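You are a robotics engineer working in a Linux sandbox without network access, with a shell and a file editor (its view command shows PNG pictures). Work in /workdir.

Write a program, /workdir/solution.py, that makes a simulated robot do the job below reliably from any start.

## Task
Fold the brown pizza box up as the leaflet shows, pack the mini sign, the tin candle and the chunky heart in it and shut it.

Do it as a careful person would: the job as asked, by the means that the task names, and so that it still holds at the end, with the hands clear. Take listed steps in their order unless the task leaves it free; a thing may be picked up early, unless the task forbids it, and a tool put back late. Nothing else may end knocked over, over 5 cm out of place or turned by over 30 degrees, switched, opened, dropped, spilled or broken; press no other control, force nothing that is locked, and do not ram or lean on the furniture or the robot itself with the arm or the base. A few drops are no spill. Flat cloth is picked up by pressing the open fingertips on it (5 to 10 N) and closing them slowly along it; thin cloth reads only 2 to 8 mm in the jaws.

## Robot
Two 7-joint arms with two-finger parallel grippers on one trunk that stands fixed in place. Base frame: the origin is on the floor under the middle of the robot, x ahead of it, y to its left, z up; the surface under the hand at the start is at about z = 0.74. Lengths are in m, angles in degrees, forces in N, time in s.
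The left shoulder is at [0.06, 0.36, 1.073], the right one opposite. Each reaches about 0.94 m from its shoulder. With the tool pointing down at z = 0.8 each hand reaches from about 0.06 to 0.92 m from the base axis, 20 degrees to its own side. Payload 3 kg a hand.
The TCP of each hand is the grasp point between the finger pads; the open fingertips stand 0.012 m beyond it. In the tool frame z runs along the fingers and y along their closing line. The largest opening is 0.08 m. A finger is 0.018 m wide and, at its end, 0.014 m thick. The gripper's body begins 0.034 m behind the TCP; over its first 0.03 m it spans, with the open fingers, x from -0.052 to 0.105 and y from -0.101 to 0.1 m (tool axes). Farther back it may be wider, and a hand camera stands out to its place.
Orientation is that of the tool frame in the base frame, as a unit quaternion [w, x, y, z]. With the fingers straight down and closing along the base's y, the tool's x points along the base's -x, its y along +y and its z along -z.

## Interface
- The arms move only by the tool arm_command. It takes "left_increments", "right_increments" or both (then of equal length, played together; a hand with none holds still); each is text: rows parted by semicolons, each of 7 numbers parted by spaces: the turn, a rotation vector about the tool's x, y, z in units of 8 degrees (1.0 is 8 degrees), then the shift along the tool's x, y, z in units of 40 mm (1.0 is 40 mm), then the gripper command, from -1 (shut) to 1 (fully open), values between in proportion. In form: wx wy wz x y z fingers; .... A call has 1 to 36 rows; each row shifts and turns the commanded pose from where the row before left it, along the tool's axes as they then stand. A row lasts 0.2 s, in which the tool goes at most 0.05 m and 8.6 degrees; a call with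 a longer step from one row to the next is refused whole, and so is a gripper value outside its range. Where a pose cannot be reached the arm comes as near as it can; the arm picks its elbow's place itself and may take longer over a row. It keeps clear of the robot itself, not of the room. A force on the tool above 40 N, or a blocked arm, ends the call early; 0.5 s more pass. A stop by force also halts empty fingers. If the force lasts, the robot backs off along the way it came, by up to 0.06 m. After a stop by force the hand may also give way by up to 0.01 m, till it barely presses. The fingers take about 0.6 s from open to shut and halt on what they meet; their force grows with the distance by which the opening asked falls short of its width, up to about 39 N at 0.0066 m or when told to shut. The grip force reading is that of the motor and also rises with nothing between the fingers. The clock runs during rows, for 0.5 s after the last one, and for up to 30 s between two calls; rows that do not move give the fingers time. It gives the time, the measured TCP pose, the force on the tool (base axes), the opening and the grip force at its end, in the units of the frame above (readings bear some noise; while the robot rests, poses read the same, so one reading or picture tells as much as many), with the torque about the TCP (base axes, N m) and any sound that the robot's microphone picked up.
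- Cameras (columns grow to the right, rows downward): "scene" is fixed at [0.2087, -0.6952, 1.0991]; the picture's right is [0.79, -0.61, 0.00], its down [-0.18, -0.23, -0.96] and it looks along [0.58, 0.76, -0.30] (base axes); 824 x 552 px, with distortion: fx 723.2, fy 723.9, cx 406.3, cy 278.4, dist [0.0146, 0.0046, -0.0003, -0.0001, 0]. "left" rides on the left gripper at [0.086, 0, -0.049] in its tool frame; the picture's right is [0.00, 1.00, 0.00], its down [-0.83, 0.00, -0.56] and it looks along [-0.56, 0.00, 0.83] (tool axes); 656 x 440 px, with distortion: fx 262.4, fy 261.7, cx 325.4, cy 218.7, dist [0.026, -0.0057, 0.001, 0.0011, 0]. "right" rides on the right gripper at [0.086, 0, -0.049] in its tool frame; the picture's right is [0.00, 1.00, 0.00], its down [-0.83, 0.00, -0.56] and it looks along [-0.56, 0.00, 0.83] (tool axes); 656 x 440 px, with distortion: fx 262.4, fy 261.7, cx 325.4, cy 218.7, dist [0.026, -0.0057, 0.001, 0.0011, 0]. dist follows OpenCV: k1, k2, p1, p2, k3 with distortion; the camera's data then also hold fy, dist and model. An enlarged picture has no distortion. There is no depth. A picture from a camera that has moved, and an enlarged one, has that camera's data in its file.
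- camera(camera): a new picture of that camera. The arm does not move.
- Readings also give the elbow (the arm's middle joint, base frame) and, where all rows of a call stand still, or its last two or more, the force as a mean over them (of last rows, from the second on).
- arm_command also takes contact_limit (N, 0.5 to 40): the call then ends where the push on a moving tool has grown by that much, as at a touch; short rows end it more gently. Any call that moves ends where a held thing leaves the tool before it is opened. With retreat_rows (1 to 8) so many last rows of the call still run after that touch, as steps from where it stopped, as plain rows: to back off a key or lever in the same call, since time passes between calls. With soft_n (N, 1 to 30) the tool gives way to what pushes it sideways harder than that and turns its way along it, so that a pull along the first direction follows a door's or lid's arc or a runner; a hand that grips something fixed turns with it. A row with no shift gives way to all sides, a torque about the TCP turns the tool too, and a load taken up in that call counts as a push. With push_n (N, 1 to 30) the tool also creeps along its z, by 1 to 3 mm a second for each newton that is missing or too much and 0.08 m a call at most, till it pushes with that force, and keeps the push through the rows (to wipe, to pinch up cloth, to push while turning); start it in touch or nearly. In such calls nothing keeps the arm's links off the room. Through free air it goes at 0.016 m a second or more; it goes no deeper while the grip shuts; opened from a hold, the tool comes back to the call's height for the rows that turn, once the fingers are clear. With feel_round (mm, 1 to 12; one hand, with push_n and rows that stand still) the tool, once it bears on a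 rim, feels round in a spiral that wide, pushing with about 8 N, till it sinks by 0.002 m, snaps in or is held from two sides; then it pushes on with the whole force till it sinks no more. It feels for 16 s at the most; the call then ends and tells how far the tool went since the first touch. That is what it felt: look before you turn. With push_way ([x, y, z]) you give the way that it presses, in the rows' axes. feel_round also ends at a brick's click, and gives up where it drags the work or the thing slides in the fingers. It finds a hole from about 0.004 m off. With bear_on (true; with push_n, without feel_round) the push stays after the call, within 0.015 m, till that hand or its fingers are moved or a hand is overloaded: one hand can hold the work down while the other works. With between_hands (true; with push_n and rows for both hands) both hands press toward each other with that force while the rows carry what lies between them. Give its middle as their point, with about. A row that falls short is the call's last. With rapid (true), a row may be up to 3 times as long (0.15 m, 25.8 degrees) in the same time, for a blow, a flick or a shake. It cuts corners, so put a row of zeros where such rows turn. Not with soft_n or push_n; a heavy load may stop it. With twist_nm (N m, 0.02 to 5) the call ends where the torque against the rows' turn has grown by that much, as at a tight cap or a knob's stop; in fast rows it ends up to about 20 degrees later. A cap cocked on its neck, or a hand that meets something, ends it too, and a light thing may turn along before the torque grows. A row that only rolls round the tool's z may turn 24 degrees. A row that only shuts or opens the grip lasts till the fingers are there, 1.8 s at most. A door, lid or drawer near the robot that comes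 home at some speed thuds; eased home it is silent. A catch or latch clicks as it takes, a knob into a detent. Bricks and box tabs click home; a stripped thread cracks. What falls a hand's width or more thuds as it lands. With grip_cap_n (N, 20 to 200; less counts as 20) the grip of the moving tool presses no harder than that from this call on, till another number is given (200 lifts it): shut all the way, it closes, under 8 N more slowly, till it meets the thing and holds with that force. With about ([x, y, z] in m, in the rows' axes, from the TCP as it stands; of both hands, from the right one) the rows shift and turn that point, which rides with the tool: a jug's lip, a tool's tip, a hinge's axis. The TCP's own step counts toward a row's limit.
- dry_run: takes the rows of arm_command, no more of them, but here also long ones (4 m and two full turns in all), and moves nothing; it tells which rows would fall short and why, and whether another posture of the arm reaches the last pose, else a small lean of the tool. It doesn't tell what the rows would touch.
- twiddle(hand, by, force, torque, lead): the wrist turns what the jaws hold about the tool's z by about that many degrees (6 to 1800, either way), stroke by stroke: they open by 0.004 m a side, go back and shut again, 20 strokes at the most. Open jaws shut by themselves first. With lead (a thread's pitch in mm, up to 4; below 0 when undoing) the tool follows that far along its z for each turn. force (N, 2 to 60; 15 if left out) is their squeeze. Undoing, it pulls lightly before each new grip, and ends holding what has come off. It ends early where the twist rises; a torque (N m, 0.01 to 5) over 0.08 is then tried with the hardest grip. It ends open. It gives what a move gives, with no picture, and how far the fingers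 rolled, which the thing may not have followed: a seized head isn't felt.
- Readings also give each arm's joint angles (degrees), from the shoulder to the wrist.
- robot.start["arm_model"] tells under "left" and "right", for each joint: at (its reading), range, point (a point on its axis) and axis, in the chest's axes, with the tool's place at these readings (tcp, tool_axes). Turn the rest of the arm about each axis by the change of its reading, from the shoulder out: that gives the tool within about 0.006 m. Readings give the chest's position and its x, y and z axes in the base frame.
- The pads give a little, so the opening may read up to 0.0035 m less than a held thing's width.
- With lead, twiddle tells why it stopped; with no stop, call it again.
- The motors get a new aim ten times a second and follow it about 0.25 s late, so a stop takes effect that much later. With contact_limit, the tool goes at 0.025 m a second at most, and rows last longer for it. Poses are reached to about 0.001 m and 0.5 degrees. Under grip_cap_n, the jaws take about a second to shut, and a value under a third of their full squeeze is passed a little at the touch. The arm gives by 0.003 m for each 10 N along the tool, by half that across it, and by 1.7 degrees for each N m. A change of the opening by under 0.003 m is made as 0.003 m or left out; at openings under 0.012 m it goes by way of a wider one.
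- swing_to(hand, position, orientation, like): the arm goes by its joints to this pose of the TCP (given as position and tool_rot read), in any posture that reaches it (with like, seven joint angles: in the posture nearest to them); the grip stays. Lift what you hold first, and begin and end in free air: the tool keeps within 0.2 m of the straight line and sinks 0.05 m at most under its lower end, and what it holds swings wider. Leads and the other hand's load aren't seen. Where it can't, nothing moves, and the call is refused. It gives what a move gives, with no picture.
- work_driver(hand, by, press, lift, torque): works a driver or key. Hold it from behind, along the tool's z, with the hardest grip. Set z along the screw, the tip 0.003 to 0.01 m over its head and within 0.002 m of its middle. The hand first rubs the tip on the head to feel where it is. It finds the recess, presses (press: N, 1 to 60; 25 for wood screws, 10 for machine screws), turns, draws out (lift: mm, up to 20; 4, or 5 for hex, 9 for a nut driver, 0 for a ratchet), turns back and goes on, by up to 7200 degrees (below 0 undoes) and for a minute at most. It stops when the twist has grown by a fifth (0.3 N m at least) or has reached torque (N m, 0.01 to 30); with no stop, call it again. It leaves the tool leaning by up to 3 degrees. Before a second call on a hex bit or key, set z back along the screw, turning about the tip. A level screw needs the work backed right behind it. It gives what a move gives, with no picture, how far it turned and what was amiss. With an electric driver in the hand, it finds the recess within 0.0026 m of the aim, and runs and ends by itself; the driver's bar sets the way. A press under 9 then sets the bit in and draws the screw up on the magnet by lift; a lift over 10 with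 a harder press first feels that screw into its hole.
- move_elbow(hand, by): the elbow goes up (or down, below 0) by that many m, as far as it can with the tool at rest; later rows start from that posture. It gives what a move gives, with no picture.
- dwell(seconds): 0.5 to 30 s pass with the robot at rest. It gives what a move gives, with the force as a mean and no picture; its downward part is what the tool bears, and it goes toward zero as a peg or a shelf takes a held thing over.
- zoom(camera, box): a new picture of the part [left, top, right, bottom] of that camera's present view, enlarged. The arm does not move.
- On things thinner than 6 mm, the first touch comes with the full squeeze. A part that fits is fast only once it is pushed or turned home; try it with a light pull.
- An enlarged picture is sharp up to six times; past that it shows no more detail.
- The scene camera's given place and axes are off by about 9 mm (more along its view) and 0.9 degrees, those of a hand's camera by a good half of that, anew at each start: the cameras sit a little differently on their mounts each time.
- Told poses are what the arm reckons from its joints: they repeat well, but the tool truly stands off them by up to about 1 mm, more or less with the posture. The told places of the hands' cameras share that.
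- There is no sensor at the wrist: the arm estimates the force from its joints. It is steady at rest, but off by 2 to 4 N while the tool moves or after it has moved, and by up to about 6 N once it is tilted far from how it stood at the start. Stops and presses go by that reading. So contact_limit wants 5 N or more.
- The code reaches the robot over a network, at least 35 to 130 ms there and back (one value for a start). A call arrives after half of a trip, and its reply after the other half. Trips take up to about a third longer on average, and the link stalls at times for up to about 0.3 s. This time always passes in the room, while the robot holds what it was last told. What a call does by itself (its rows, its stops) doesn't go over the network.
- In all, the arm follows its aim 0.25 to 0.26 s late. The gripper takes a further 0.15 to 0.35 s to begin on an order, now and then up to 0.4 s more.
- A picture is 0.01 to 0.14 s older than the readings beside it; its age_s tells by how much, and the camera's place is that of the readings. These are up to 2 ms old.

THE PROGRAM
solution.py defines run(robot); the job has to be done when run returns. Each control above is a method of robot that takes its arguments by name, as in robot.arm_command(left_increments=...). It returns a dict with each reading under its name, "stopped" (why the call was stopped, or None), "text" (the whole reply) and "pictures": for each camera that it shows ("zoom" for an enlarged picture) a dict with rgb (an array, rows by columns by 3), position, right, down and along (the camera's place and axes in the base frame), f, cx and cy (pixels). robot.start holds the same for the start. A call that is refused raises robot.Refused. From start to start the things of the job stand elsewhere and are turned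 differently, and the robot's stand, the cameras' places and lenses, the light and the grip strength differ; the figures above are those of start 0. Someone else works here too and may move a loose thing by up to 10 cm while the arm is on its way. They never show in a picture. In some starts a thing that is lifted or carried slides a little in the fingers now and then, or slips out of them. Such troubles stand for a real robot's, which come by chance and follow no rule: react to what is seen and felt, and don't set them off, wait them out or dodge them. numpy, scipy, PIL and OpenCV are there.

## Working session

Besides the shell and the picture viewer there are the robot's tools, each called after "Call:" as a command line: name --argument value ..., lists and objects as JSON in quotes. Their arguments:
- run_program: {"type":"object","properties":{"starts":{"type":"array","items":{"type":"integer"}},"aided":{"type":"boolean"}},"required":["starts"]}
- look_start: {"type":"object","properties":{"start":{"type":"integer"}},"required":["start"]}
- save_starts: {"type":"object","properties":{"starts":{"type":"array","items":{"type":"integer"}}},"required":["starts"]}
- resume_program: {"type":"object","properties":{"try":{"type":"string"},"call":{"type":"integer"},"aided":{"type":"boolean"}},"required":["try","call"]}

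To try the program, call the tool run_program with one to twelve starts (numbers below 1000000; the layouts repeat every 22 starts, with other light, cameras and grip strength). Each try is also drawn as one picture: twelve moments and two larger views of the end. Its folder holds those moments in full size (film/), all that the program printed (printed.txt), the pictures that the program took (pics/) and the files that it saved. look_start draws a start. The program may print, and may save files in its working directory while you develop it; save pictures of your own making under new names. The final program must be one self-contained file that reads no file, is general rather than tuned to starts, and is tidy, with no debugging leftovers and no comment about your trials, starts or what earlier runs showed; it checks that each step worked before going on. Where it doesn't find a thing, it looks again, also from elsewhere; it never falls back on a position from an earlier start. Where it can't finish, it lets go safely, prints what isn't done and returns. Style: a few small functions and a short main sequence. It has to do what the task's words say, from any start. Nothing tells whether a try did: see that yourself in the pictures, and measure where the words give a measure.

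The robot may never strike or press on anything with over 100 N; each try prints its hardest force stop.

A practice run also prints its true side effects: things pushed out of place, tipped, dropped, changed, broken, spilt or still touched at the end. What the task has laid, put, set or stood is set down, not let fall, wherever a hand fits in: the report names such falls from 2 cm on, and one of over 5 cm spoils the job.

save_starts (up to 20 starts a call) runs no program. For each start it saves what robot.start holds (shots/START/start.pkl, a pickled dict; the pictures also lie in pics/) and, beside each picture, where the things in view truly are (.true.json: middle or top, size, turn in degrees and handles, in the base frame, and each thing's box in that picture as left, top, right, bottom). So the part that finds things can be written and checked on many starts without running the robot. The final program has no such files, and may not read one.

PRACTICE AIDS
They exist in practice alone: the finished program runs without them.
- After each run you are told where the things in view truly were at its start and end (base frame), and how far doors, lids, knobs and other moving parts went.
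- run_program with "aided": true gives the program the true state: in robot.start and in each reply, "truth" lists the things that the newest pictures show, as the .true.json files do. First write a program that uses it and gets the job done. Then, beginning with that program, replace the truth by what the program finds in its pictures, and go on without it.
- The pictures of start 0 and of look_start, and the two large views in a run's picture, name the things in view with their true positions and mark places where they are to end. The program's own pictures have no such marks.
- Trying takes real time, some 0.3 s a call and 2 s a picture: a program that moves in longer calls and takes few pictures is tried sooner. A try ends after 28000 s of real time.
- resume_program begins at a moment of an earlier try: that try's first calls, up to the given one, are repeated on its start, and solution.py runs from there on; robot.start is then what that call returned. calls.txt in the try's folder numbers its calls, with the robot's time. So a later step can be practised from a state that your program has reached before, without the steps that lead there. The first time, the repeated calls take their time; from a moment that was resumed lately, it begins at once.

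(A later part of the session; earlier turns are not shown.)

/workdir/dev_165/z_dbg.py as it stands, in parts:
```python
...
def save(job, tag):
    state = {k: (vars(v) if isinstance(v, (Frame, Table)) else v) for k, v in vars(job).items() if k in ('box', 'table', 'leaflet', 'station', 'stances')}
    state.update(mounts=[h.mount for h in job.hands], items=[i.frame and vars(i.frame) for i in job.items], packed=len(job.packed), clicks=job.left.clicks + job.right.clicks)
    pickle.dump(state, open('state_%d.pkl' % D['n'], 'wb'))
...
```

Call:
resume_program --try "165_start110" --call 361

```text
start 110: the program ran to its end; ended at 818 s after 0 calls; force stops 0; side effects: order heart is still touched; picture: runs/175_start110/film.png
truly, at the start (base frame, m): brown pizza box middle [0.717, 0.069, 0.741], turned 166.0 degrees; mini sign middle [0.622, -0.329, 0.751], turned 2.0 degrees; brown pizza box inside top [0.717, 0.068, 0.743], turned 166.0 degrees; tin candle middle [0.753, -0.321, 0.756], turned -12.0 degrees; chunky heart middle [0.87, 0.33, 0.75], turned -91.0 degrees; brown pizza box right front ear middle [0.639, 0.211, 0.741], turned to -0.0 degrees (shut 90.0, open 0.0); brown pizza box right side middle [0.61, 0.097, 0.741], turned to 0.0 degrees (shut 90.0, open 0.0); brown pizza box front wall middle [0.746, 0.182, 0.741], turned to -0.0 degrees (shut 90.0, open 0.0); brown pizza box right back ear middle [0.582, -0.015, 0.741], turned to 0.0 degrees (shut 90.0, open 0.0); brown pizza box wall top middle [0.753, 0.208, 0.741], turned to -0.0 degrees (shut 90.0, open 0.0); brown pizza box inner wall middle [0.76, 0.234, 0.741], turned to 0.0 degrees (shut 90.0, open 0.0); brown pizza box lid flap middle [0.635, -0.252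, 0.741], turned to 0.0 degrees (shut 90.0, open 0.0); brown pizza box right lid wing middle [0.563, -0.128, 0.741], turned to 0.0 degrees (shut 90.0, open 0.0); brown pizza box back wall middle [0.688, -0.043, 0.741], turned to -0.0 degrees (shut 90.0, open 0.0); brown pizza box lid middle [0.661, -0.15, 0.741], turned to 0.0 degrees (shut 90.0, open 0.0); brown pizza box left front ear middle [0.853, 0.156, 0.741], turned to -0.0 degrees (shut 90.0, open 0.0)
truly, at the end (base frame, m): brown pizza box middle [0.63, 0.043, 0.741], turned 120.0 degrees; mini sign middle [0.629, 0.075, 0.754], turned 31.0 degrees; brown pizza box inside top [0.629, 0.042, 0.743], turned 120.0 degrees; tin candle middle [0.672, 0.019, 0.759], turned 49.0 degrees; chunky heart middle [0.891, 0.295, 0.75], turned -89.0 degrees; brown pizza box right front ear middle [0.677, 0.137, 0.766], turned to 89.6 degrees (shut 90.0, open 0.0); brown pizza box front wall middle [0.709, 0.089, 0.766], turned to 89.4 degrees (shut 90.0, open 0.0); brown pizza box wall top middle [0.707, 0.087, 0.79], turned to 82.7 degrees (shut 90.0, open 0.0); brown pizza box inner wall middle [0.703, 0.085, 0.767], turned to 96.4 degrees (shut 90.0, open 0.0); tea towel middle [0.708, -0.557, 0.757], its own corners [[0.834, -0.555, 0.742], [0.739, -0.547, 0.741], [0.585, -0.625, 0.741], [0.657, -0.516, 0.755]], 19% lying open; brown pizza box left lid wing middle [0.528, -0.125, 0.851], turned to 54.5 degrees (shut 90.0, open 0.0); brown pizza box right side middle [0.586, 0.118, 0.766], turned to 89.0 degrees (shut 90.0, open 0.0); brown pizza box lid flap middle [0.438, -0.069, 0.922], turned to 80.8 degrees (shut 90.0, open 0.0); brown pizza box left side middle [0.674, -0.032, 0.766], turned to 89.0 degrees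 (shut 90.0, open 0.0); brown pizza box left back ear middle [0.583, -0.054, 0.766], turned to 86.2 degrees (shut 90.0, open 0.0); brown pizza box lid middle [0.472, -0.05, 0.839], turned to 15.5 degrees (shut 90.0, open 0.0)
truly, parts that move: brown pizza box right front ear turns from 90 (shut) to 0 (open) degrees: -0 at the start, -0 to 89.6 on the way, 89.6 at the end; brown pizza box right side turns from 90 (shut) to 0 (open) degrees: 0 at the start, 0 to 89 on the way, 89 at the end; brown pizza box front wall turns from 90 (shut) to 0 (open) degrees: -0 at the start, -0 to 89.4 on the way, 89.4 at the end; brown pizza box right back ear turns from 90 (shut) to 0 (open) degrees: 0 at the start, 0 to 86.5 on the way, 86.5 at the end; brown pizza box wall top turns from 90 (shut) to 0 (open) degrees: -0 at the start, -0 to 82.7 on the way, 82.7 at the end; brown pizza box inner wall turns from 90 (shut) to 0 (open) degrees: 0 at the start, 0 to 96.4 on the way, 96.4 at the end; brown pizza box lid flap turns from 90 (shut) to 0 (open) degrees: 0 at the start, 0 to 80.8 on the way, 80.8 at the end; brown pizza box right lid wing turns from 90 (shut) to 0 (open) degrees: 0 at the start, 0 to 49.8 on the way, 49.8 at the end
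None ['left_position: [0.8876, 0.2957, 0.773]', 'left_tool_rot: [0.129, 0.246, 0.96, -0.032]', 'left_wrist_force: [-3.1, -0.5, 6.1]', 'left_finger_force: 28.9', 'left_joint angles: [-0.2, 73.2, 7.3, 49.1, 0.0, 44.2, -27.7]', 'right_position: [0.6597, -0.3701, 1.012]', 'right_tool_rot: [0.002, 0.708, -0.707, 0.002]', 'right_wrist_force: [-0.3, 1.3, -1.3]', 'right_finger_force: 0.1', 'right_joint angles: [-17.2, 12.7, 17.2, 111.7, -4.8, 56.2, -87.7]', 'chest position: [-0.0001, 0.0, 1.0731]']
```

Call:
resume_program --try "165_start110" --call 362

```text
start 110: the program ran to its end; ended at 821 s after 0 calls; force stops 1, the hardest at 40 N; side effects: none; picture: runs/176_start110/film.png
truly, at the start (base frame, m): brown pizza box middle [0.717, 0.069, 0.741], turned 166.0 degrees; mini sign middle [0.622, -0.329, 0.751], turned 2.0 degrees; brown pizza box inside top [0.717, 0.068, 0.743], turned 166.0 degrees; tin candle middle [0.753, -0.321, 0.756], turned -12.0 degrees; chunky heart middle [0.87, 0.33, 0.75], turned -91.0 degrees; brown pizza box right front ear middle [0.639, 0.211, 0.741], turned to -0.0 degrees (shut 90.0, open 0.0); brown pizza box right side middle [0.61, 0.097, 0.741], turned to 0.0 degrees (shut 90.0, open 0.0); brown pizza box front wall middle [0.746, 0.182, 0.741], turned to -0.0 degrees (shut 90.0, open 0.0); brown pizza box right back ear middle [0.582, -0.015, 0.741], turned to 0.0 degrees (shut 90.0, open 0.0); brown pizza box wall top middle [0.753, 0.208, 0.741], turned to -0.0 degrees (shut 90.0, open 0.0); brown pizza box inner wall middle [0.76, 0.234, 0.741], turned to 0.0 degrees (shut 90.0, open 0.0); brown pizza box lid flap middle [0.635, -0.252, 0.741], turned to 0.0 degrees (shut 90.0, open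 0.0); brown pizza box right lid wing middle [0.563, -0.128, 0.741], turned to 0.0 degrees (shut 90.0, open 0.0); brown pizza box back wall middle [0.688, -0.043, 0.741], turned to -0.0 degrees (shut 90.0, open 0.0); brown pizza box lid middle [0.661, -0.15, 0.741], turned to 0.0 degrees (shut 90.0, open 0.0); brown pizza box left front ear middle [0.853, 0.156, 0.741], turned to -0.0 degrees (shut 90.0, open 0.0)
truly, at the end (base frame, m): brown pizza box middle [0.63, 0.043, 0.741], turned 120.0 degrees; mini sign middle [0.629, 0.075, 0.754], turned 31.0 degrees; brown pizza box inside top [0.629, 0.042, 0.743], turned 120.0 degrees; tin candle middle [0.672, 0.019, 0.759], turned 49.0 degrees; chunky heart middle [0.856, 0.3, 0.754], turned -85.0 degrees; brown pizza box front wall middle [0.709, 0.089, 0.766], turned to 89.4 degrees (shut 90.0, open 0.0); brown pizza box wall top middle [0.707, 0.087, 0.79], turned to 82.7 degrees (shut 90.0, open 0.0); brown pizza box inner wall middle [0.703, 0.085, 0.767], turned to 96.4 degrees (shut 90.0, open 0.0); brown pizza box right side middle [0.586, 0.118, 0.766], turned to 89.0 degrees (shut 90.0, open 0.0); tea towel middle [0.708, -0.557, 0.757], its own corners [[0.834, -0.555, 0.742], [0.739, -0.547, 0.741], [0.585, -0.625, 0.741], [0.657, -0.516, 0.755]], 19% lying open; brown pizza box left lid wing middle [0.528, -0.125, 0.851], turned to 54.5 degrees (shut 90.0, open 0.0); brown pizza box left side middle [0.674, -0.032, 0.766], turned to 89.0 degrees (shut 90.0, open 0.0); brown pizza box lid flap middle [0.438, -0.069, 0.922], turned to 80.8 degrees (shut 90.0, open 0.0); brown pizza box right back ear middle [0.522, 0.049, 0.766], turned to 86.5 degrees (shut 90.0, open 0.0); brown pizza box left back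 ear middle [0.583, -0.054, 0.766], turned to 86.2 degrees (shut 90.0, open 0.0); brown pizza box lid middle [0.472, -0.05, 0.839], turned to 15.5 degrees (shut 90.0, open 0.0)
truly, parts that move: brown pizza box right front ear turns from 90 (shut) to 0 (open) degrees: -0 at the start, -0 to -0 on the way, -0 at the end; brown pizza box right side turns from 90 (shut) to 0 (open) degrees: 0 at the start, 0 to 89 on the way, 89 at the end; brown pizza box front wall turns from 90 (shut) to 0 (open) degrees: -0 at the start, -0 to 89.4 on the way, 89.4 at the end; brown pizza box right back ear turns from 90 (shut) to 0 (open) degrees: 0 at the start, 0 to 86.5 on the way, 86.5 at the end; brown pizza box wall top turns from 90 (shut) to 0 (open) degrees: -0 at the start, -0 to 82.7 on the way, 82.7 at the end; brown pizza box inner wall turns from 90 (shut) to 0 (open) degrees: 0 at the start, 0 to 96.4 on the way, 96.4 at the end; brown pizza box lid flap turns from 90 (shut) to 0 (open) degrees: 0 at the start, 0 to 80.8 on the way, 80.8 at the end; brown pizza box right lid wing turns from 90 (shut) to 0 (open) degrees: 0 at the start, 0 to 0 on the way, 0 at the end
stopped in row 14 (left hand): the force on the tool passed its limit at 40 N (the readings are from after the stop); the commanded pose is now the measured one ['left_position: [0.8378, 0.3007, 0.773]', 'left_tool_rot: [0.129, 0.245, 0.96, -0.03]', 'left_wrist_force: [-1.7, 0.0, 1.5]', 'left_finger_force: 0.0', 'left_joint angles: [-2.1, 59.6, 7.7, 75.3, 0.2, 31.7, -27.8]', 'right_position: [0.6599, -0.3701, 1.0119]', 'right_tool_rot: [0.002, 0.708, -0.707, 0.002]', 'right_wrist_force: [0.2, 0.7, -1.4]', 'right_finger_force: 0.1', 'right_joint angles: [-17.2, 12.7, 17.2, 111.7, -4.8, 56.2, -87.7]', 'chest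 position: [0.0, 0.0001, 1.0731]', 'stops so far: 1, the hardest at 40 N', 'stopped in row 14 (left hand): the force on the tool passed its limit at 40 N (the readings are from after the stop); the commanded pose is now the measured one']
```

```bash
cd /workdir && sh dev/build && cmp solution.py dev/final_165.py && echo restored
```

```text
restored
```

```bash
cd /workdir && ls runs/165_start110/pics | tail -30 | tr '\n' ' '; ls runs/176_start110/film
```

```text
407_left.json 407_left.png 416_left.json 416_left.png 417_right.json 417_right.png 419_left.json 419_left.png 420_right.json 420_right.png 422_left.json 422_left.png 423_right.json 423_right.png 429_left.json 429_left.png 440_left.json 440_left.png 442_left.json 442_left.png 443_right.json 443_right.png 458_left.json 458_left.png 459_right.json 459_right.png 475_left.json 475_left.png 476_right.json 476_right.png 00_817s.png
01_817s.png
02_817s.png
03_817s.png
04_817s.png
05_817s.png
06_821s.png
07_821s.png
08_821s.png
09_821s.png
10_821s.png
11_821s.png
```

```bash
cd /workdir && ls runs/165_start110/pics | grep png | tail -26 | tr '\n' ' '; python3 -c "
from PIL import Image
import glob
fs=sorted(glob.glob('runs/165_start110/pics/*_left.png'))
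print(fs[-16:])
"
```

```text
348_right.png 354_right.png 365_right.png 367_left.png 368_right.png 374_right.png 385_right.png 387_left.png 388_right.png 393_left.png 402_left.png 407_left.png 416_left.png 417_right.png 419_left.png 420_right.png 422_left.png 423_right.png 429_left.png 440_left.png 442_left.png 443_right.png 458_left.png 459_right.png 475_left.png 476_right.png ['runs/165_start110/pics/316_left.png', 'runs/165_start110/pics/332_left.png', 'runs/165_start110/pics/347_left.png', 'runs/165_start110/pics/367_left.png', 'runs/165_start110/pics/387_left.png', 'runs/165_start110/pics/393_left.png', 'runs/165_start110/pics/402_left.png', 'runs/165_start110/pics/407_left.png', 'runs/165_start110/pics/416_left.png', 'runs/165_start110/pics/419_left.png', 'runs/165_start110/pics/422_left.png', 'runs/165_start110/pics/429_left.png', 'runs/165_start110/pics/440_left.png', 'runs/165_start110/pics/442_left.png', 'runs/165_start110/pics/458_left.png', 'runs/165_start110/pics/475_left.png']
```

```bash
cd /workdir && python3 -c "
from PIL import Image
fs=['393_left','402_left','407_left','416_left','419_left','429_left']
im=Image.new('RGB',(656*3,440*2))
for i,f in enumerate(fs):
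    im.paste(Image.open('runs/165_start110/pics/%s.png'%f),(656*(i%3),440*(i//3)))
im.save('/tmp/m110.png')
"
```

```text
(no output)
```

View /tmp/m110.png

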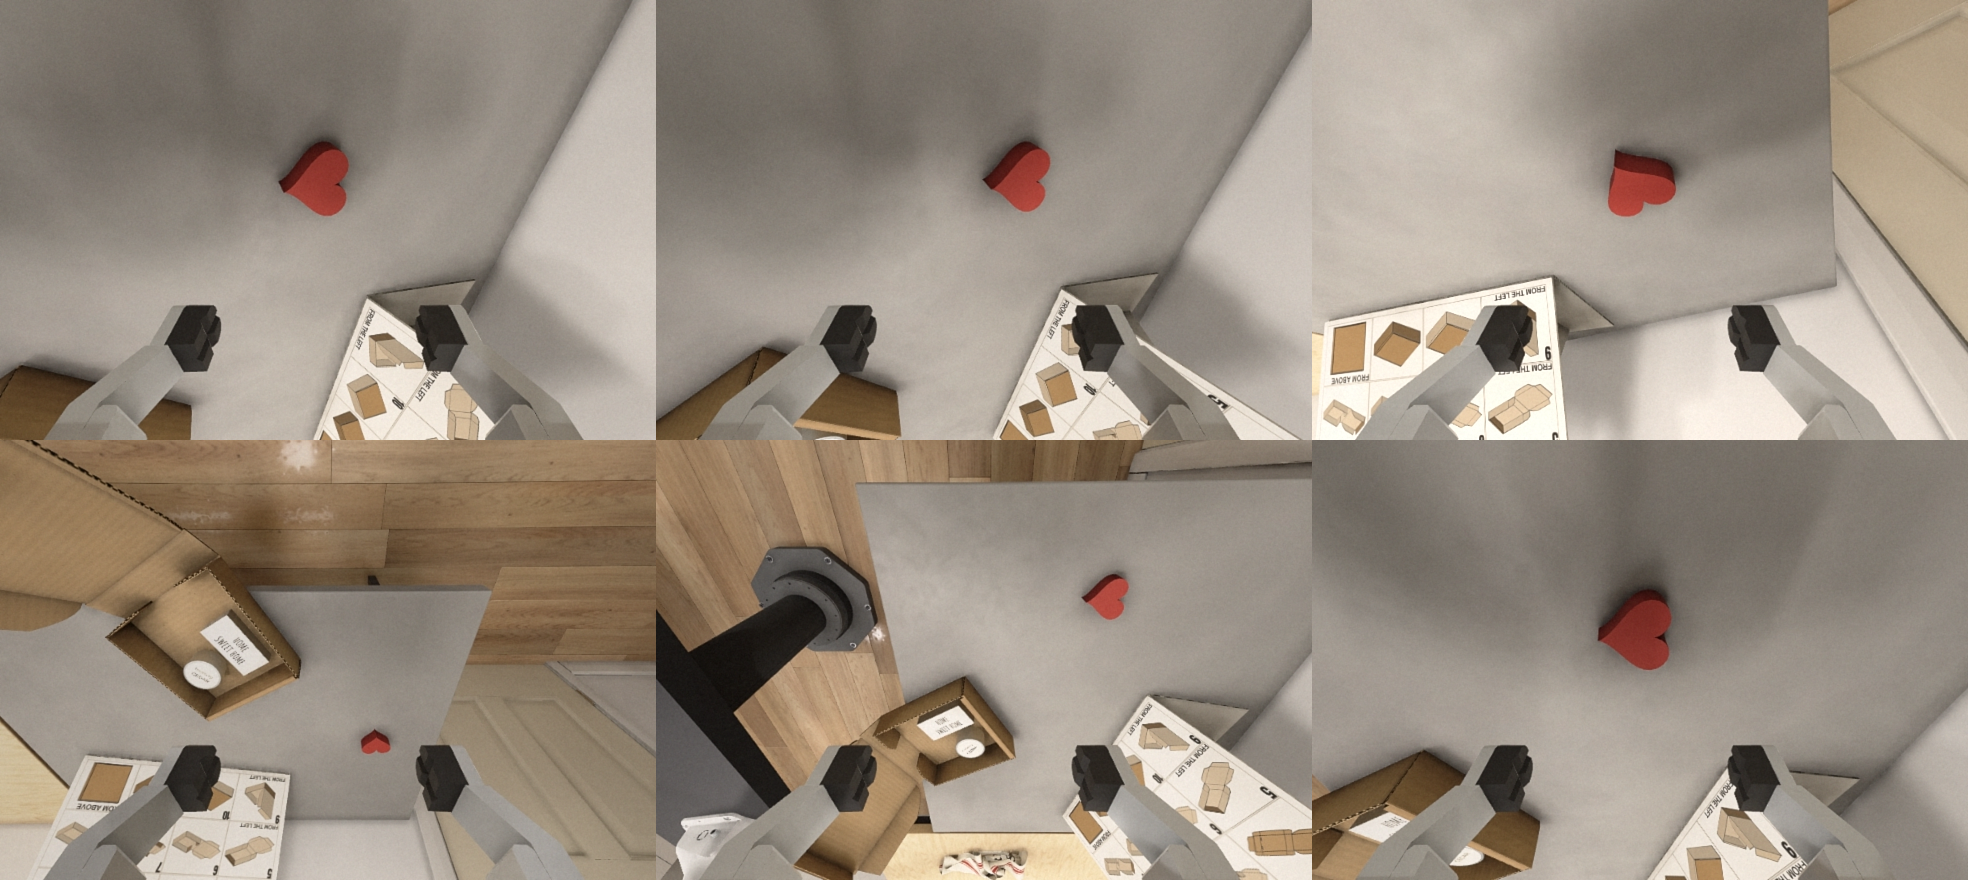

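```bash
cd /workdir && cmp solution.py dev/final_165.py && echo ready
```

```text
ready
```

Call:
run_program --starts '[209,210,211,212,213,214,215,216,217,218,219,220]'

```text
start 209: the program ran to its end; ended at 994 s after 431 calls; force stops 0; side effects: none; picture: runs/177_start209/film.png
truly, at the start (base frame, m): brown pizza box middle [0.666, 0.022, 0.741], turned -157.0 degrees; mini sign middle [0.59, -0.268, 0.751], turned -66.0 degrees; brown pizza box inside top [0.666, 0.021, 0.743], turned -157.0 degrees; tin candle middle [0.913, -0.368, 0.756], turned -59.0 degrees; chunky heart middle [0.661, 0.319, 0.75], turned 42.0 degrees; brown pizza box inner wall middle [0.599, 0.179, 0.741], turned to 0.0 degrees (shut 90.0, open 0.0); brown pizza box wall top middle [0.609, 0.154, 0.741], turned to -0.0 degrees (shut 90.0, open 0.0); brown pizza box front wall middle [0.62, 0.129, 0.741], turned to -0.0 degrees (shut 90.0, open 0.0); brown pizza box right front ear middle [0.518, 0.087, 0.741], turned to -0.0 degrees (shut 90.0, open 0.0); brown pizza box left front ear middle [0.721, 0.174, 0.741], turned to -0.0 degrees (shut 90.0, open 0.0); brown pizza box right side middle [0.564, -0.021, 0.741], turned to 0.0 degrees (shut 90.0, open 0.0); brown pizza box right lid wing middle [0.663, -0.228, 0.741], turned to 0.0 degrees (shut 90.0, open 0.0); brown pizza box right back ear middle [0.609, -0.127, 0.741], turned to 0.0 degrees (shut 90.0, open 0.0); brown pizza box left side middle [0.767, 0.066, 0.741], turned to 0.0 degrees (shut 90.0, open 0.0); brown pizza box lid middle [0.755, -0.186, 0.741], turned to 0.0 degrees (shut 90.0, open 0.0); brown pizza box back wall middle [0.711, -0.084, 0.741], turned to -0.0 degrees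 (shut 90.0, open 0.0)
truly, at the end (base frame, m): brown pizza box middle [0.583, 0.008, 0.741], turned 120.0 degrees; brown pizza box lid middle [0.579, 0.005, 0.786], turned to 91.7 degrees (shut 90.0, open 0.0); brown pizza box wall top middle [0.659, 0.052, 0.79], turned to 87.6 degrees (shut 90.0, open 0.0); brown pizza box right lid wing middle [0.539, 0.078, 0.767], turned to 87.7 degrees (shut 90.0, open 0.0); brown pizza box right side middle [0.539, 0.082, 0.766], turned to 89.4 degrees (shut 90.0, open 0.0); brown pizza box left lid wing middle [0.623, -0.065, 0.767], turned to 87.7 degrees (shut 90.0, open 0.0); brown pizza box left side middle [0.627, -0.067, 0.766], turned to 89.4 degrees (shut 90.0, open 0.0); brown pizza box inner wall middle [0.656, 0.05, 0.766], turned to 91.6 degrees (shut 90.0, open 0.0); brown pizza box lid flap middle [0.652, 0.048, 0.763], turned to 94.3 degrees (shut 90.0, open 0.0); brown pizza box front wall middle [0.662, 0.054, 0.766], turned to 89.4 degrees (shut 90.0, open 0.0); brown pizza box back wall middle [0.504, -0.039, 0.766], turned to 90.5 degrees (shut 90.0, open 0.0); box leaflet middle [1.005, 0.027, 0.873], turned -87.0 degrees
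truly, parts that move: brown pizza box inner wall turns from 90 (shut) to 0 (open) degrees: 0 at the start, 0 to 107.1 on the way, 91.6 at the end; brown pizza box wall top turns from 90 (shut) to 0 (open) degrees: -0 at the start, -0.1 to 90.2 on the way, 87.6 at the end; brown pizza box front wall turns from 90 (shut) to 0 (open) degrees: -0 at the start, -0 to 91.3 on the way, 89.4 at the end; brown pizza box right front ear turns from 90 (shut) to 0 (open) degrees: -0 at the start, -74.4 to 100.4 on the way, 89.6 at the end; brown pizza box left front ear turns from 90 (shut) to 0 (open) degrees: -0 at the start, -75 to 97.4 on the way, 89.6 at the end; brown pizza box right side turns from 90 (shut) to 0 (open) degrees: 0 at the start, 0 to 159.7 on the way, 89.4 at the end; brown pizza box right lid wing turns from 90 (shut) to 0 (open) degrees: 0 at the start, 0 to 96 on the way, 87.7 at the end; brown pizza box right back ear turns from 90 (shut) to 0 (open) degrees: 0 at the start, -74.3 to 90 on the way, 90 at the end

start 210: the program ran to its end; ended at 929 s after 397 calls; force stops 0; side effects: none; picture: runs/177_start210/film.png
truly, at the start (base frame, m): brown pizza box middle [0.659, -0.012, 0.741], turned -162.0 degrees; mini sign middle [0.594, -0.385, 0.751], turned 166.0 degrees; brown pizza box inside top [0.659, -0.013, 0.743], turned -162.0 degrees; tin candle middle [0.584, -0.283, 0.756], turned 114.0 degrees; chunky heart middle [0.773, 0.314, 0.75], turned 115.0 degrees; brown pizza box inner wall middle [0.607, 0.15, 0.741], turned to 0.0 degrees (shut 90.0, open 0.0); brown pizza box wall top middle [0.615, 0.125, 0.741], turned to -0.0 degrees (shut 90.0, open 0.0); brown pizza box left front ear middle [0.728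, 0.134, 0.741], turned to -0.0 degrees (shut 90.0, open 0.0); brown pizza box front wall middle [0.623, 0.099, 0.741], turned to -0.0 degrees (shut 90.0, open 0.0); brown pizza box right front ear middle [0.518, 0.067, 0.741], turned to -0.0 degrees (shut 90.0, open 0.0); brown pizza box right lid wing middle [0.632, -0.261, 0.741], turned to 0.0 degrees (shut 90.0, open 0.0); brown pizza box left side middle [0.764, 0.022, 0.741], turned to 0.0 degrees (shut 90.0, open 0.0); brown pizza box right back ear middle [0.588, -0.155, 0.741], turned to 0.0 degrees (shut 90.0, open 0.0); brown pizza box lid middle [0.727, -0.227, 0.741], turned to 0.0 degrees (shut 90.0, open 0.0); brown pizza box lid flap middle [0.759, -0.328, 0.741], turned to 0.0 degrees (shut 90.0, open 0.0); brown pizza box right side middle [0.553, -0.045, 0.741], turned to 0.0 degrees (shut 90.0, open 0.0)
truly, at the end (base frame, m): brown pizza box middle [0.586, 0.007, 0.741], turned 121.0 degrees; brown pizza box inside top [0.584, 0.006, 0.743], turned 121.0 degrees; brown pizza box lid middle [0.582, 0.005, 0.786], turned to 91.7 degrees (shut 90.0, open 0.0); brown pizza box wall top middle [0.662, 0.052, 0.79], turned to 83.4 degrees (shut 90.0, open 0.0); brown pizza box right lid wing middle [0.542, 0.077, 0.767], turned to 87.7 degrees (shut 90.0, open 0.0); brown pizza box right side middle [0.541, 0.082, 0.766], turned to 89.4 degrees (shut 90.0, open 0.0); brown pizza box left lid wing middle [0.626, -0.065, 0.767], turned to 87.7 degrees (shut 90.0, open 0.0); brown pizza box left side middle [0.63, -0.067, 0.766], turned to 89.4 degrees (shut 90.0, open 0.0); brown pizza box inner wall middle [0.658, 0.05, 0.767], turned to 95.7 degrees (shut 90.0, open 0.0); brown pizza box lid flap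 middle [0.654, 0.048, 0.763], turned to 93.9 degrees (shut 90.0, open 0.0); brown pizza box front wall middle [0.665, 0.054, 0.766], turned to 89.4 degrees (shut 90.0, open 0.0); brown pizza box right back ear middle [0.479, 0.013, 0.766], turned to 90.0 degrees (shut 90.0, open 0.0); brown pizza box back wall middle [0.507, -0.04, 0.766], turned to 90.5 degrees (shut 90.0, open 0.0); box leaflet middle [0.988, -0.123, 0.873], turned -89.0 degrees
truly, parts that move: brown pizza box inner wall turns from 90 (shut) to 0 (open) degrees: 0 at the start, 0 to 121.2 on the way, 95.7 at the end; brown pizza box wall top turns from 90 (shut) to 0 (open) degrees: -0 at the start, -0 to 88.9 on the way, 83.4 at the end; brown pizza box left front ear turns from 90 (shut) to 0 (open) degrees: -0 at the start, -75.6 to 101.5 on the way, 89.6 at the end; brown pizza box front wall turns from 90 (shut) to 0 (open) degrees: -0 at the start, -0 to 91.8 on the way, 89.4 at the end; brown pizza box right front ear turns from 90 (shut) to 0 (open) degrees: -0 at the start, -74.9 to 98.7 on the way, 89.6 at the end; brown pizza box right lid wing turns from 90 (shut) to 0 (open) degrees: 0 at the start, 0 to 99.3 on the way, 87.7 at the end; brown pizza box left side turns from 90 (shut) to 0 (open) degrees: 0 at the start, 0 to 160.1 on the way, 89.4 at the end; brown pizza box right back ear turns from 90 (shut) to 0 (open) degrees: 0 at the start, -74.8 to 90 on the way, 90 at the end

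start 211: the program ran to its end; ended at 1008 s after 437 calls; force stops 0; side effects: none; picture: runs/177_start211/film.png
truly, at the start (base frame, m): brown pizza box middle [0.676, 0.015, 0.741], turned 149.0 degrees; mini sign middle [0.7, -0.331, 0.751], turned -66.0 degrees; brown pizza box inside top [0.675, 0.014, 0.743], turned 149.0 degrees; tin candle middle [0.948, -0.296, 0.756], turned -77.0 degrees; chunky heart middle [0.757, 0.307, 0.75], turned -155.0 degrees; brown pizza box right front ear middle [0.643, 0.173, 0.741], turned to -0.0 degrees (shut 90.0, open 0.0); brown pizza box lid middle [0.559, -0.178, 0.741], turned to 0.0 degrees (shut 90.0, open 0.0); brown pizza box lid flap middle [0.504, -0.269, 0.741], turned to 0.0 degrees (shut 90.0, open 0.0); brown pizza box left lid wing middle [0.643, -0.233, 0.741], turned to 0.0 degrees (shut 90.0, open 0.0); brown pizza box right side middle [0.582, 0.073, 0.741], turned to 0.0 degrees (shut 90.0, open 0.0); brown pizza box inner wall middle [0.765, 0.16, 0.741], turned to 0.0 degrees (shut 90.0, open 0.0); brown pizza box wall top middle [0.751, 0.137, 0.741], turned to -0.0 degrees (shut 90.0, open 0.0); brown pizza box front wall middle [0.736, 0.114, 0.741], turned to -0.0 degrees (shut 90.0, open 0.0); brown pizza box right lid wing middle [0.471, -0.129, 0.741], turned to 0.0 degrees (shut 90.0, open 0.0); brown pizza box back wall middle [0.616, -0.084, 0.741], turned to -0.0 degrees (shut 90.0, open 0.0); brown pizza box left back ear middle [0.711, -0.141, 0.741], turned to 0.0 degrees (shut 90.0, open 0.0)
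truly, at the end (base frame, m): brown pizza box middle [0.585, 0.008, 0.741], turned 121.0 degrees; brown pizza box inside top [0.583, 0.008, 0.743], turned 121.0 degrees; brown pizza box lid middle [0.581, 0.006, 0.786], turned to 91.7 degrees (shut 90.0, open 0.0); brown pizza box wall top middle [0.66, 0.055, 0.79], turned to 83.2 degrees (shut 90.0, open 0.0); brown pizza box right lid wing middle [0.54, 0.078, 0.767], turned to 87.7 degrees (shut 90.0, open 0.0); brown pizza box right side middle [0.539, 0.082, 0.766], turned to 89.4 degrees (shut 90.0, open 0.0); brown pizza box left lid wing middle [0.626, -0.063, 0.767], turned to 87.7 degrees (shut 90.0, open 0.0); brown pizza box left side middle [0.63, -0.066, 0.766], turned to 89.4 degrees (shut 90.0, open 0.0); brown pizza box inner wall middle [0.657, 0.053, 0.767], turned to 95.8 degrees (shut 90.0, open 0.0); brown pizza box lid flap middle [0.652, 0.05, 0.763], turned to 93.7 degrees (shut 90.0, open 0.0); brown pizza box front wall middle [0.663, 0.056, 0.766], turned to 89.4 degrees (shut 90.0, open 0.0); brown pizza box left back ear middle [0.541, -0.089, 0.766], turned to 90.0 degrees (shut 90.0, open 0.0); brown pizza box back wall middle [0.507, -0.039, 0.766], turned to 90.5 degrees (shut 90.0, open 0.0); box leaflet middle [1.022, 0.035, 0.873], turned -91.0 degrees
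truly, parts that move: brown pizza box right front ear turns from 90 (shut) to 0 (open) degrees: -0 at the start, -74.2 to 100.3 on the way, 89.6 at the end; brown pizza box lid turns from 90 (shut) to 0 (open) degrees: 0 at the start, -1.1 to 91.7 on the way, 91.7 at the end; brown pizza box lid flap turns from 90 (shut) to 0 (open) degrees: 0 at the start, 0 to 172 on the way, 93.7 at the end; brown pizza box left lid wing turns from 90 (shut) to 0 (open) degrees: 0 at the start, 0 to 100.3 on the way, 87.7 at the end; brown pizza box right side turns from 90 (shut) to 0 (open) degrees: 0 at the start, -0.1 to 159.7 on the way, 89.4 at the end; brown pizza box inner wall turns from 90 (shut) to 0 (open) degrees: 0 at the start, 0 to 120.5 on the way, 95.8 at the end; brown pizza box wall top turns from 90 (shut) to 0 (open) degrees: -0 at the start, -0.1 to 88.5 on the way, 83.2 at the end; brown pizza box front wall turns from 90 (shut) to 0 (open) degrees: -0 at the start, -0.1 to 91.9 on the way, 89.4 at the end

start 212: the program ran to its end; ended at 895 s after 379 calls; force stops 0; side effects: none; picture: runs/177_start212/film.png
truly, at the start (base frame, m): brown pizza box middle [0.695, 0.056, 0.741], turned 176.0 degrees; mini sign middle [0.638, -0.411, 0.751], turned 47.0 degrees; brown pizza box inside top [0.695, 0.055, 0.743], turned 176.0 degrees; tin candle middle [0.736, -0.363, 0.756], turned -15.0 degrees; chunky heart middle [0.904, 0.314, 0.75], turned 3.0 degrees; brown pizza box lid flap middle [0.671, -0.275, 0.741], turned to 0.0 degrees (shut 90.0, open 0.0); brown pizza box right front ear middle [0.593, 0.181, 0.741], turned to -0.0 degrees (shut 90.0, open 0.0); brown pizza box inner wall middle [0.707, 0.226, 0.741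], turned to 0.0 degrees (shut 90.0, open 0.0); brown pizza box right lid wing middle [0.578, -0.165, 0.741], turned to 0.0 degrees (shut 90.0, open 0.0); brown pizza box wall top middle [0.705, 0.199, 0.741], turned to -0.0 degrees (shut 90.0, open 0.0); brown pizza box front wall middle [0.703, 0.172, 0.741], turned to -0.0 degrees (shut 90.0, open 0.0); brown pizza box lid middle [0.679, -0.169, 0.741], turned to 0.0 degrees (shut 90.0, open 0.0); brown pizza box right side middle [0.585, 0.064, 0.741], turned to 0.0 degrees (shut 90.0, open 0.0); brown pizza box left lid wing middle [0.779, -0.18, 0.741], turned to 0.0 degrees (shut 90.0, open 0.0); brown pizza box left front ear middle [0.814, 0.166, 0.741], turned to -0.0 degrees (shut 90.0, open 0.0); brown pizza box right back ear middle [0.577, -0.051, 0.741], turned to 0.0 degrees (shut 90.0, open 0.0)
truly, at the end (base frame, m): brown pizza box middle [0.632, 0.044, 0.741], turned 119.0 degrees; brown pizza box inside top [0.63, 0.043, 0.743], turned 119.0 degrees; brown pizza box lid middle [0.628, 0.042, 0.786], turned to 91.7 degrees (shut 90.0, open 0.0); brown pizza box wall top middle [0.709, 0.088, 0.79], turned to 86.4 degrees (shut 90.0, open 0.0); brown pizza box right lid wing middle [0.589, 0.115, 0.767], turned to 87.7 degrees (shut 90.0, open 0.0); brown pizza box right side middle [0.589, 0.12, 0.766], turned to 89.4 degrees (shut 90.0, open 0.0); brown pizza box right front ear middle [0.68, 0.138, 0.766], turned to 89.6 degrees (shut 90.0, open 0.0); brown pizza box left lid wing middle [0.67, -0.029, 0.767], turned to 87.8 degrees (shut 90.0, open 0.0); brown pizza box left side middle [0.674, -0.032, 0.766], turned to 89.4 degrees (shut 90.0, open 0.0); brown pizza box inner wall middle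 [0.705, 0.086, 0.766], turned to 92.7 degrees (shut 90.0, open 0.0); brown pizza box lid flap middle [0.701, 0.083, 0.763], turned to 94.4 degrees (shut 90.0, open 0.0); brown pizza box front wall middle [0.712, 0.089, 0.766], turned to 89.4 degrees (shut 90.0, open 0.0); brown pizza box right back ear middle [0.525, 0.053, 0.766], turned to 90.0 degrees (shut 90.0, open 0.0); brown pizza box back wall middle [0.552, -0.001, 0.766], turned to 90.5 degrees (shut 90.0, open 0.0); box leaflet middle [1.052, 0.041, 0.873], turned -96.0 degrees
truly, parts that move: brown pizza box lid flap turns from 90 (shut) to 0 (open) degrees: 0 at the start, 0 to 172 on the way, 94.4 at the end; brown pizza box right front ear turns from 90 (shut) to 0 (open) degrees: -0 at the start, -74.2 to 99.5 on the way, 89.6 at the end; brown pizza box inner wall turns from 90 (shut) to 0 (open) degrees: 0 at the start, 0 to 110.3 on the way, 92.7 at the end; brown pizza box right lid wing turns from 90 (shut) to 0 (open) degrees: 0 at the start, 0 to 94.4 on the way, 87.7 at the end; brown pizza box wall top turns from 90 (shut) to 0 (open) degrees: -0 at the start, -0 to 89.6 on the way, 86.4 at the end; brown pizza box front wall turns from 90 (shut) to 0 (open) degrees: -0 at the start, -0 to 91.3 on the way, 89.4 at the end; brown pizza box lid turns from 90 (shut) to 0 (open) degrees: 0 at the start, -1.2 to 91.7 on the way, 91.7 at the end; brown pizza box right side turns from 90 (shut) to 0 (open) degrees: 0 at the start, 0 to 159.7 on the way, 89.4 at the end

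start 213: the program ran to its end; ended at 897 s after 395 calls; force stops 0; side effects: none; picture: runs/177_start213/film.png
truly, at the start (base frame, m): brown pizza box middle [0.679, 0.095, 0.741], turned 175.0 degrees; mini sign middle [0.866, -0.296, 0.751], turned 38.0 degrees; brown pizza box inside top [0.679, 0.093, 0.743], turned 175.0 degrees; tin candle middle [0.505, -0.264, 0.756], turned 85.0 degrees; chunky heart middle [0.629, 0.358, 0.75], turned 23.0 degrees; brown pizza box right lid wing middle [0.558, -0.125, 0.741], turned to 0.0 degrees (shut 90.0, open 0.0); brown pizza box lid flap middle [0.648, -0.236, 0.741], turned to 0.0 degrees (shut 90.0, open 0.0); brown pizza box lid middle [0.658, -0.131, 0.741], turned to 0.0 degrees (shut 90.0, open 0.0); brown pizza box right front ear middle [0.58, 0.222, 0.741], turned to -0.0 degrees (shut 90.0, open 0.0); brown pizza box right back ear middle [0.558, -0.01, 0.741], turned to 0.0 degrees (shut 90.0, open 0.0); brown pizza box right side middle [0.569, 0.105, 0.741], turned to 0.0 degrees (shut 90.0, open 0.0); brown pizza box back wall middle [0.668, -0.021, 0.741], turned to -0.0 degrees (shut 90.0, open 0.0); brown pizza box left lid wing middle [0.758, -0.143, 0.741], turned to 0.0 degrees (shut 90.0, open 0.0); brown pizza box front wall middle [0.69, 0.21, 0.741], turned to -0.0 degrees (shut 90.0, open 0.0); brown pizza box wall top middle [0.692, 0.237, 0.741], turned to -0.0 degrees (shut 90.0, open 0.0); brown pizza box inner wall middle [0.695, 0.264, 0.741], turned to 0.0 degrees (shut 90.0, open 0.0)
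truly, at the end (base frame, m): brown pizza box middle [0.536, -0.03, 0.741], turned 122.0 degrees; brown pizza box inside top [0.535, -0.031, 0.743], turned 122.0 degrees; brown pizza box lid middle [0.532, -0.033, 0.786], turned to 91.7 degrees (shut 90.0, open 0.0); brown pizza box wall top middle [0.611, 0.017, 0.79], turned to 82.7 degrees (shut 90.0, open 0.0); brown pizza box right lid wing middle [0.491, 0.039, 0.767], turned to 87.7 degrees (shut 90.0, open 0.0); brown pizza box right side middle [0.49, 0.043, 0.766], turned to 89.4 degrees (shut 90.0, open 0.0); brown pizza box left lid wing middle [0.578, -0.102, 0.767], turned to 87.7 degrees (shut 90.0, open 0.0); brown pizza box left side middle [0.582, -0.104, 0.766], turned to 89.4 degrees (shut 90.0, open 0.0); brown pizza box inner wall middle [0.608, 0.014, 0.767], turned to 96.3 degrees (shut 90.0, open 0.0); brown pizza box lid flap middle [0.604, 0.012, 0.763], turned to 94.0 degrees (shut 90.0, open 0.0); brown pizza box front wall middle [0.614, 0.018, 0.766], turned to 89.4 degrees (shut 90.0, open 0.0); brown pizza box back wall middle [0.459, -0.079, 0.766], turned to 90.5 degrees (shut 90.0, open 0.0); box leaflet middle [0.924, -0.012, 0.873], turned -97.0 degrees; tea towel middle [0.608, -0.557, 0.757], its own corners [[0.734, -0.555, 0.742], [0.639, -0.547, 0.741], [0.485, -0.625, 0.741], [0.557, -0.515, 0.755]], 19% lying open
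truly, parts that move: brown pizza box right lid wing turns from 90 (shut) to 0 (open) degrees: 0 at the start, 0 to 99.6 on the way, 87.7 at the end; brown pizza box lid flap turns from 90 (shut) to 0 (open) degrees: 0 at the start, 0 to 172 on the way, 94 at the end; brown pizza box lid turns from 90 (shut) to 0 (open) degrees: 0 at the start, -1.1 to 91.7 on the way, 91.7 at the end; brown pizza box right front ear turns from 90 (shut) to 0 (open) degrees: -0 at the start, -76.9 to 99.6 on the way, 89.6 at the end; brown pizza box right back ear turns from 90 (shut) to 0 (open) degrees: 0 at the start, -76.9 to 90 on the way, 90 at the end; brown pizza box right side turns from 90 (shut) to 0 (open) degrees: 0 at the start, -0.3 to 160.5 on the way, 89.4 at the end; brown pizza box back wall turns from 90 (shut) to 0 (open) degrees: -0 at the start, -0.7 to 90.5 on the way, 90.5 at the end; brown pizza box left lid wing turns from 90 (shut) to 0 (open) degrees: 0 at the start, 0 to 103.2 on the way, 87.7 at the end

start 214: the program ran to its end; ended at 925 s after 414 calls; force stops 0; side effects: none; picture: runs/177_start214/film.png
truly, at the start (base frame, m): brown pizza box middle [0.625, 0.067, 0.741], turned -176.0 degrees; mini sign middle [0.512, -0.321, 0.751], turned 81.0 degrees; brown pizza box inside top [0.625, 0.065, 0.743], turned -176.0 degrees; tin candle middle [0.848, -0.257, 0.756], turned 54.0 degrees; chunky heart middle [0.729, 0.365, 0.75], turned 143.0 degrees; brown pizza box right front ear middle [0.507, 0.177, 0.741], turned to -0.0 degrees (shut 90.0, open 0.0); brown pizza box wall top middle [0.616, 0.21, 0.741], turned to -0.0 degrees (shut 90.0, open 0.0); brown pizza box inner wall middle [0.614, 0.237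, 0.741], turned to 0.0 degrees (shut 90.0, open 0.0); brown pizza box front wall middle [0.617, 0.183, 0.741], turned to -0.0 degrees (shut 90.0, open 0.0); brown pizza box right lid wing middle [0.54, -0.169, 0.741], turned to 0.0 degrees (shut 90.0, open 0.0); brown pizza box right side middle [0.515, 0.06, 0.741], turned to 0.0 degrees (shut 90.0, open 0.0); brown pizza box lid flap middle [0.647, -0.264, 0.741], turned to 0.0 degrees (shut 90.0, open 0.0); brown pizza box lid middle [0.64, -0.159, 0.741], turned to 0.0 degrees (shut 90.0, open 0.0); brown pizza box left front ear middle [0.727, 0.191, 0.741], turned to -0.0 degrees (shut 90.0, open 0.0); brown pizza box right back ear middle [0.522, -0.055, 0.741], turned to 0.0 degrees (shut 90.0, open 0.0); brown pizza box left side middle [0.735, 0.074, 0.741], turned to 0.0 degrees (shut 90.0, open 0.0)
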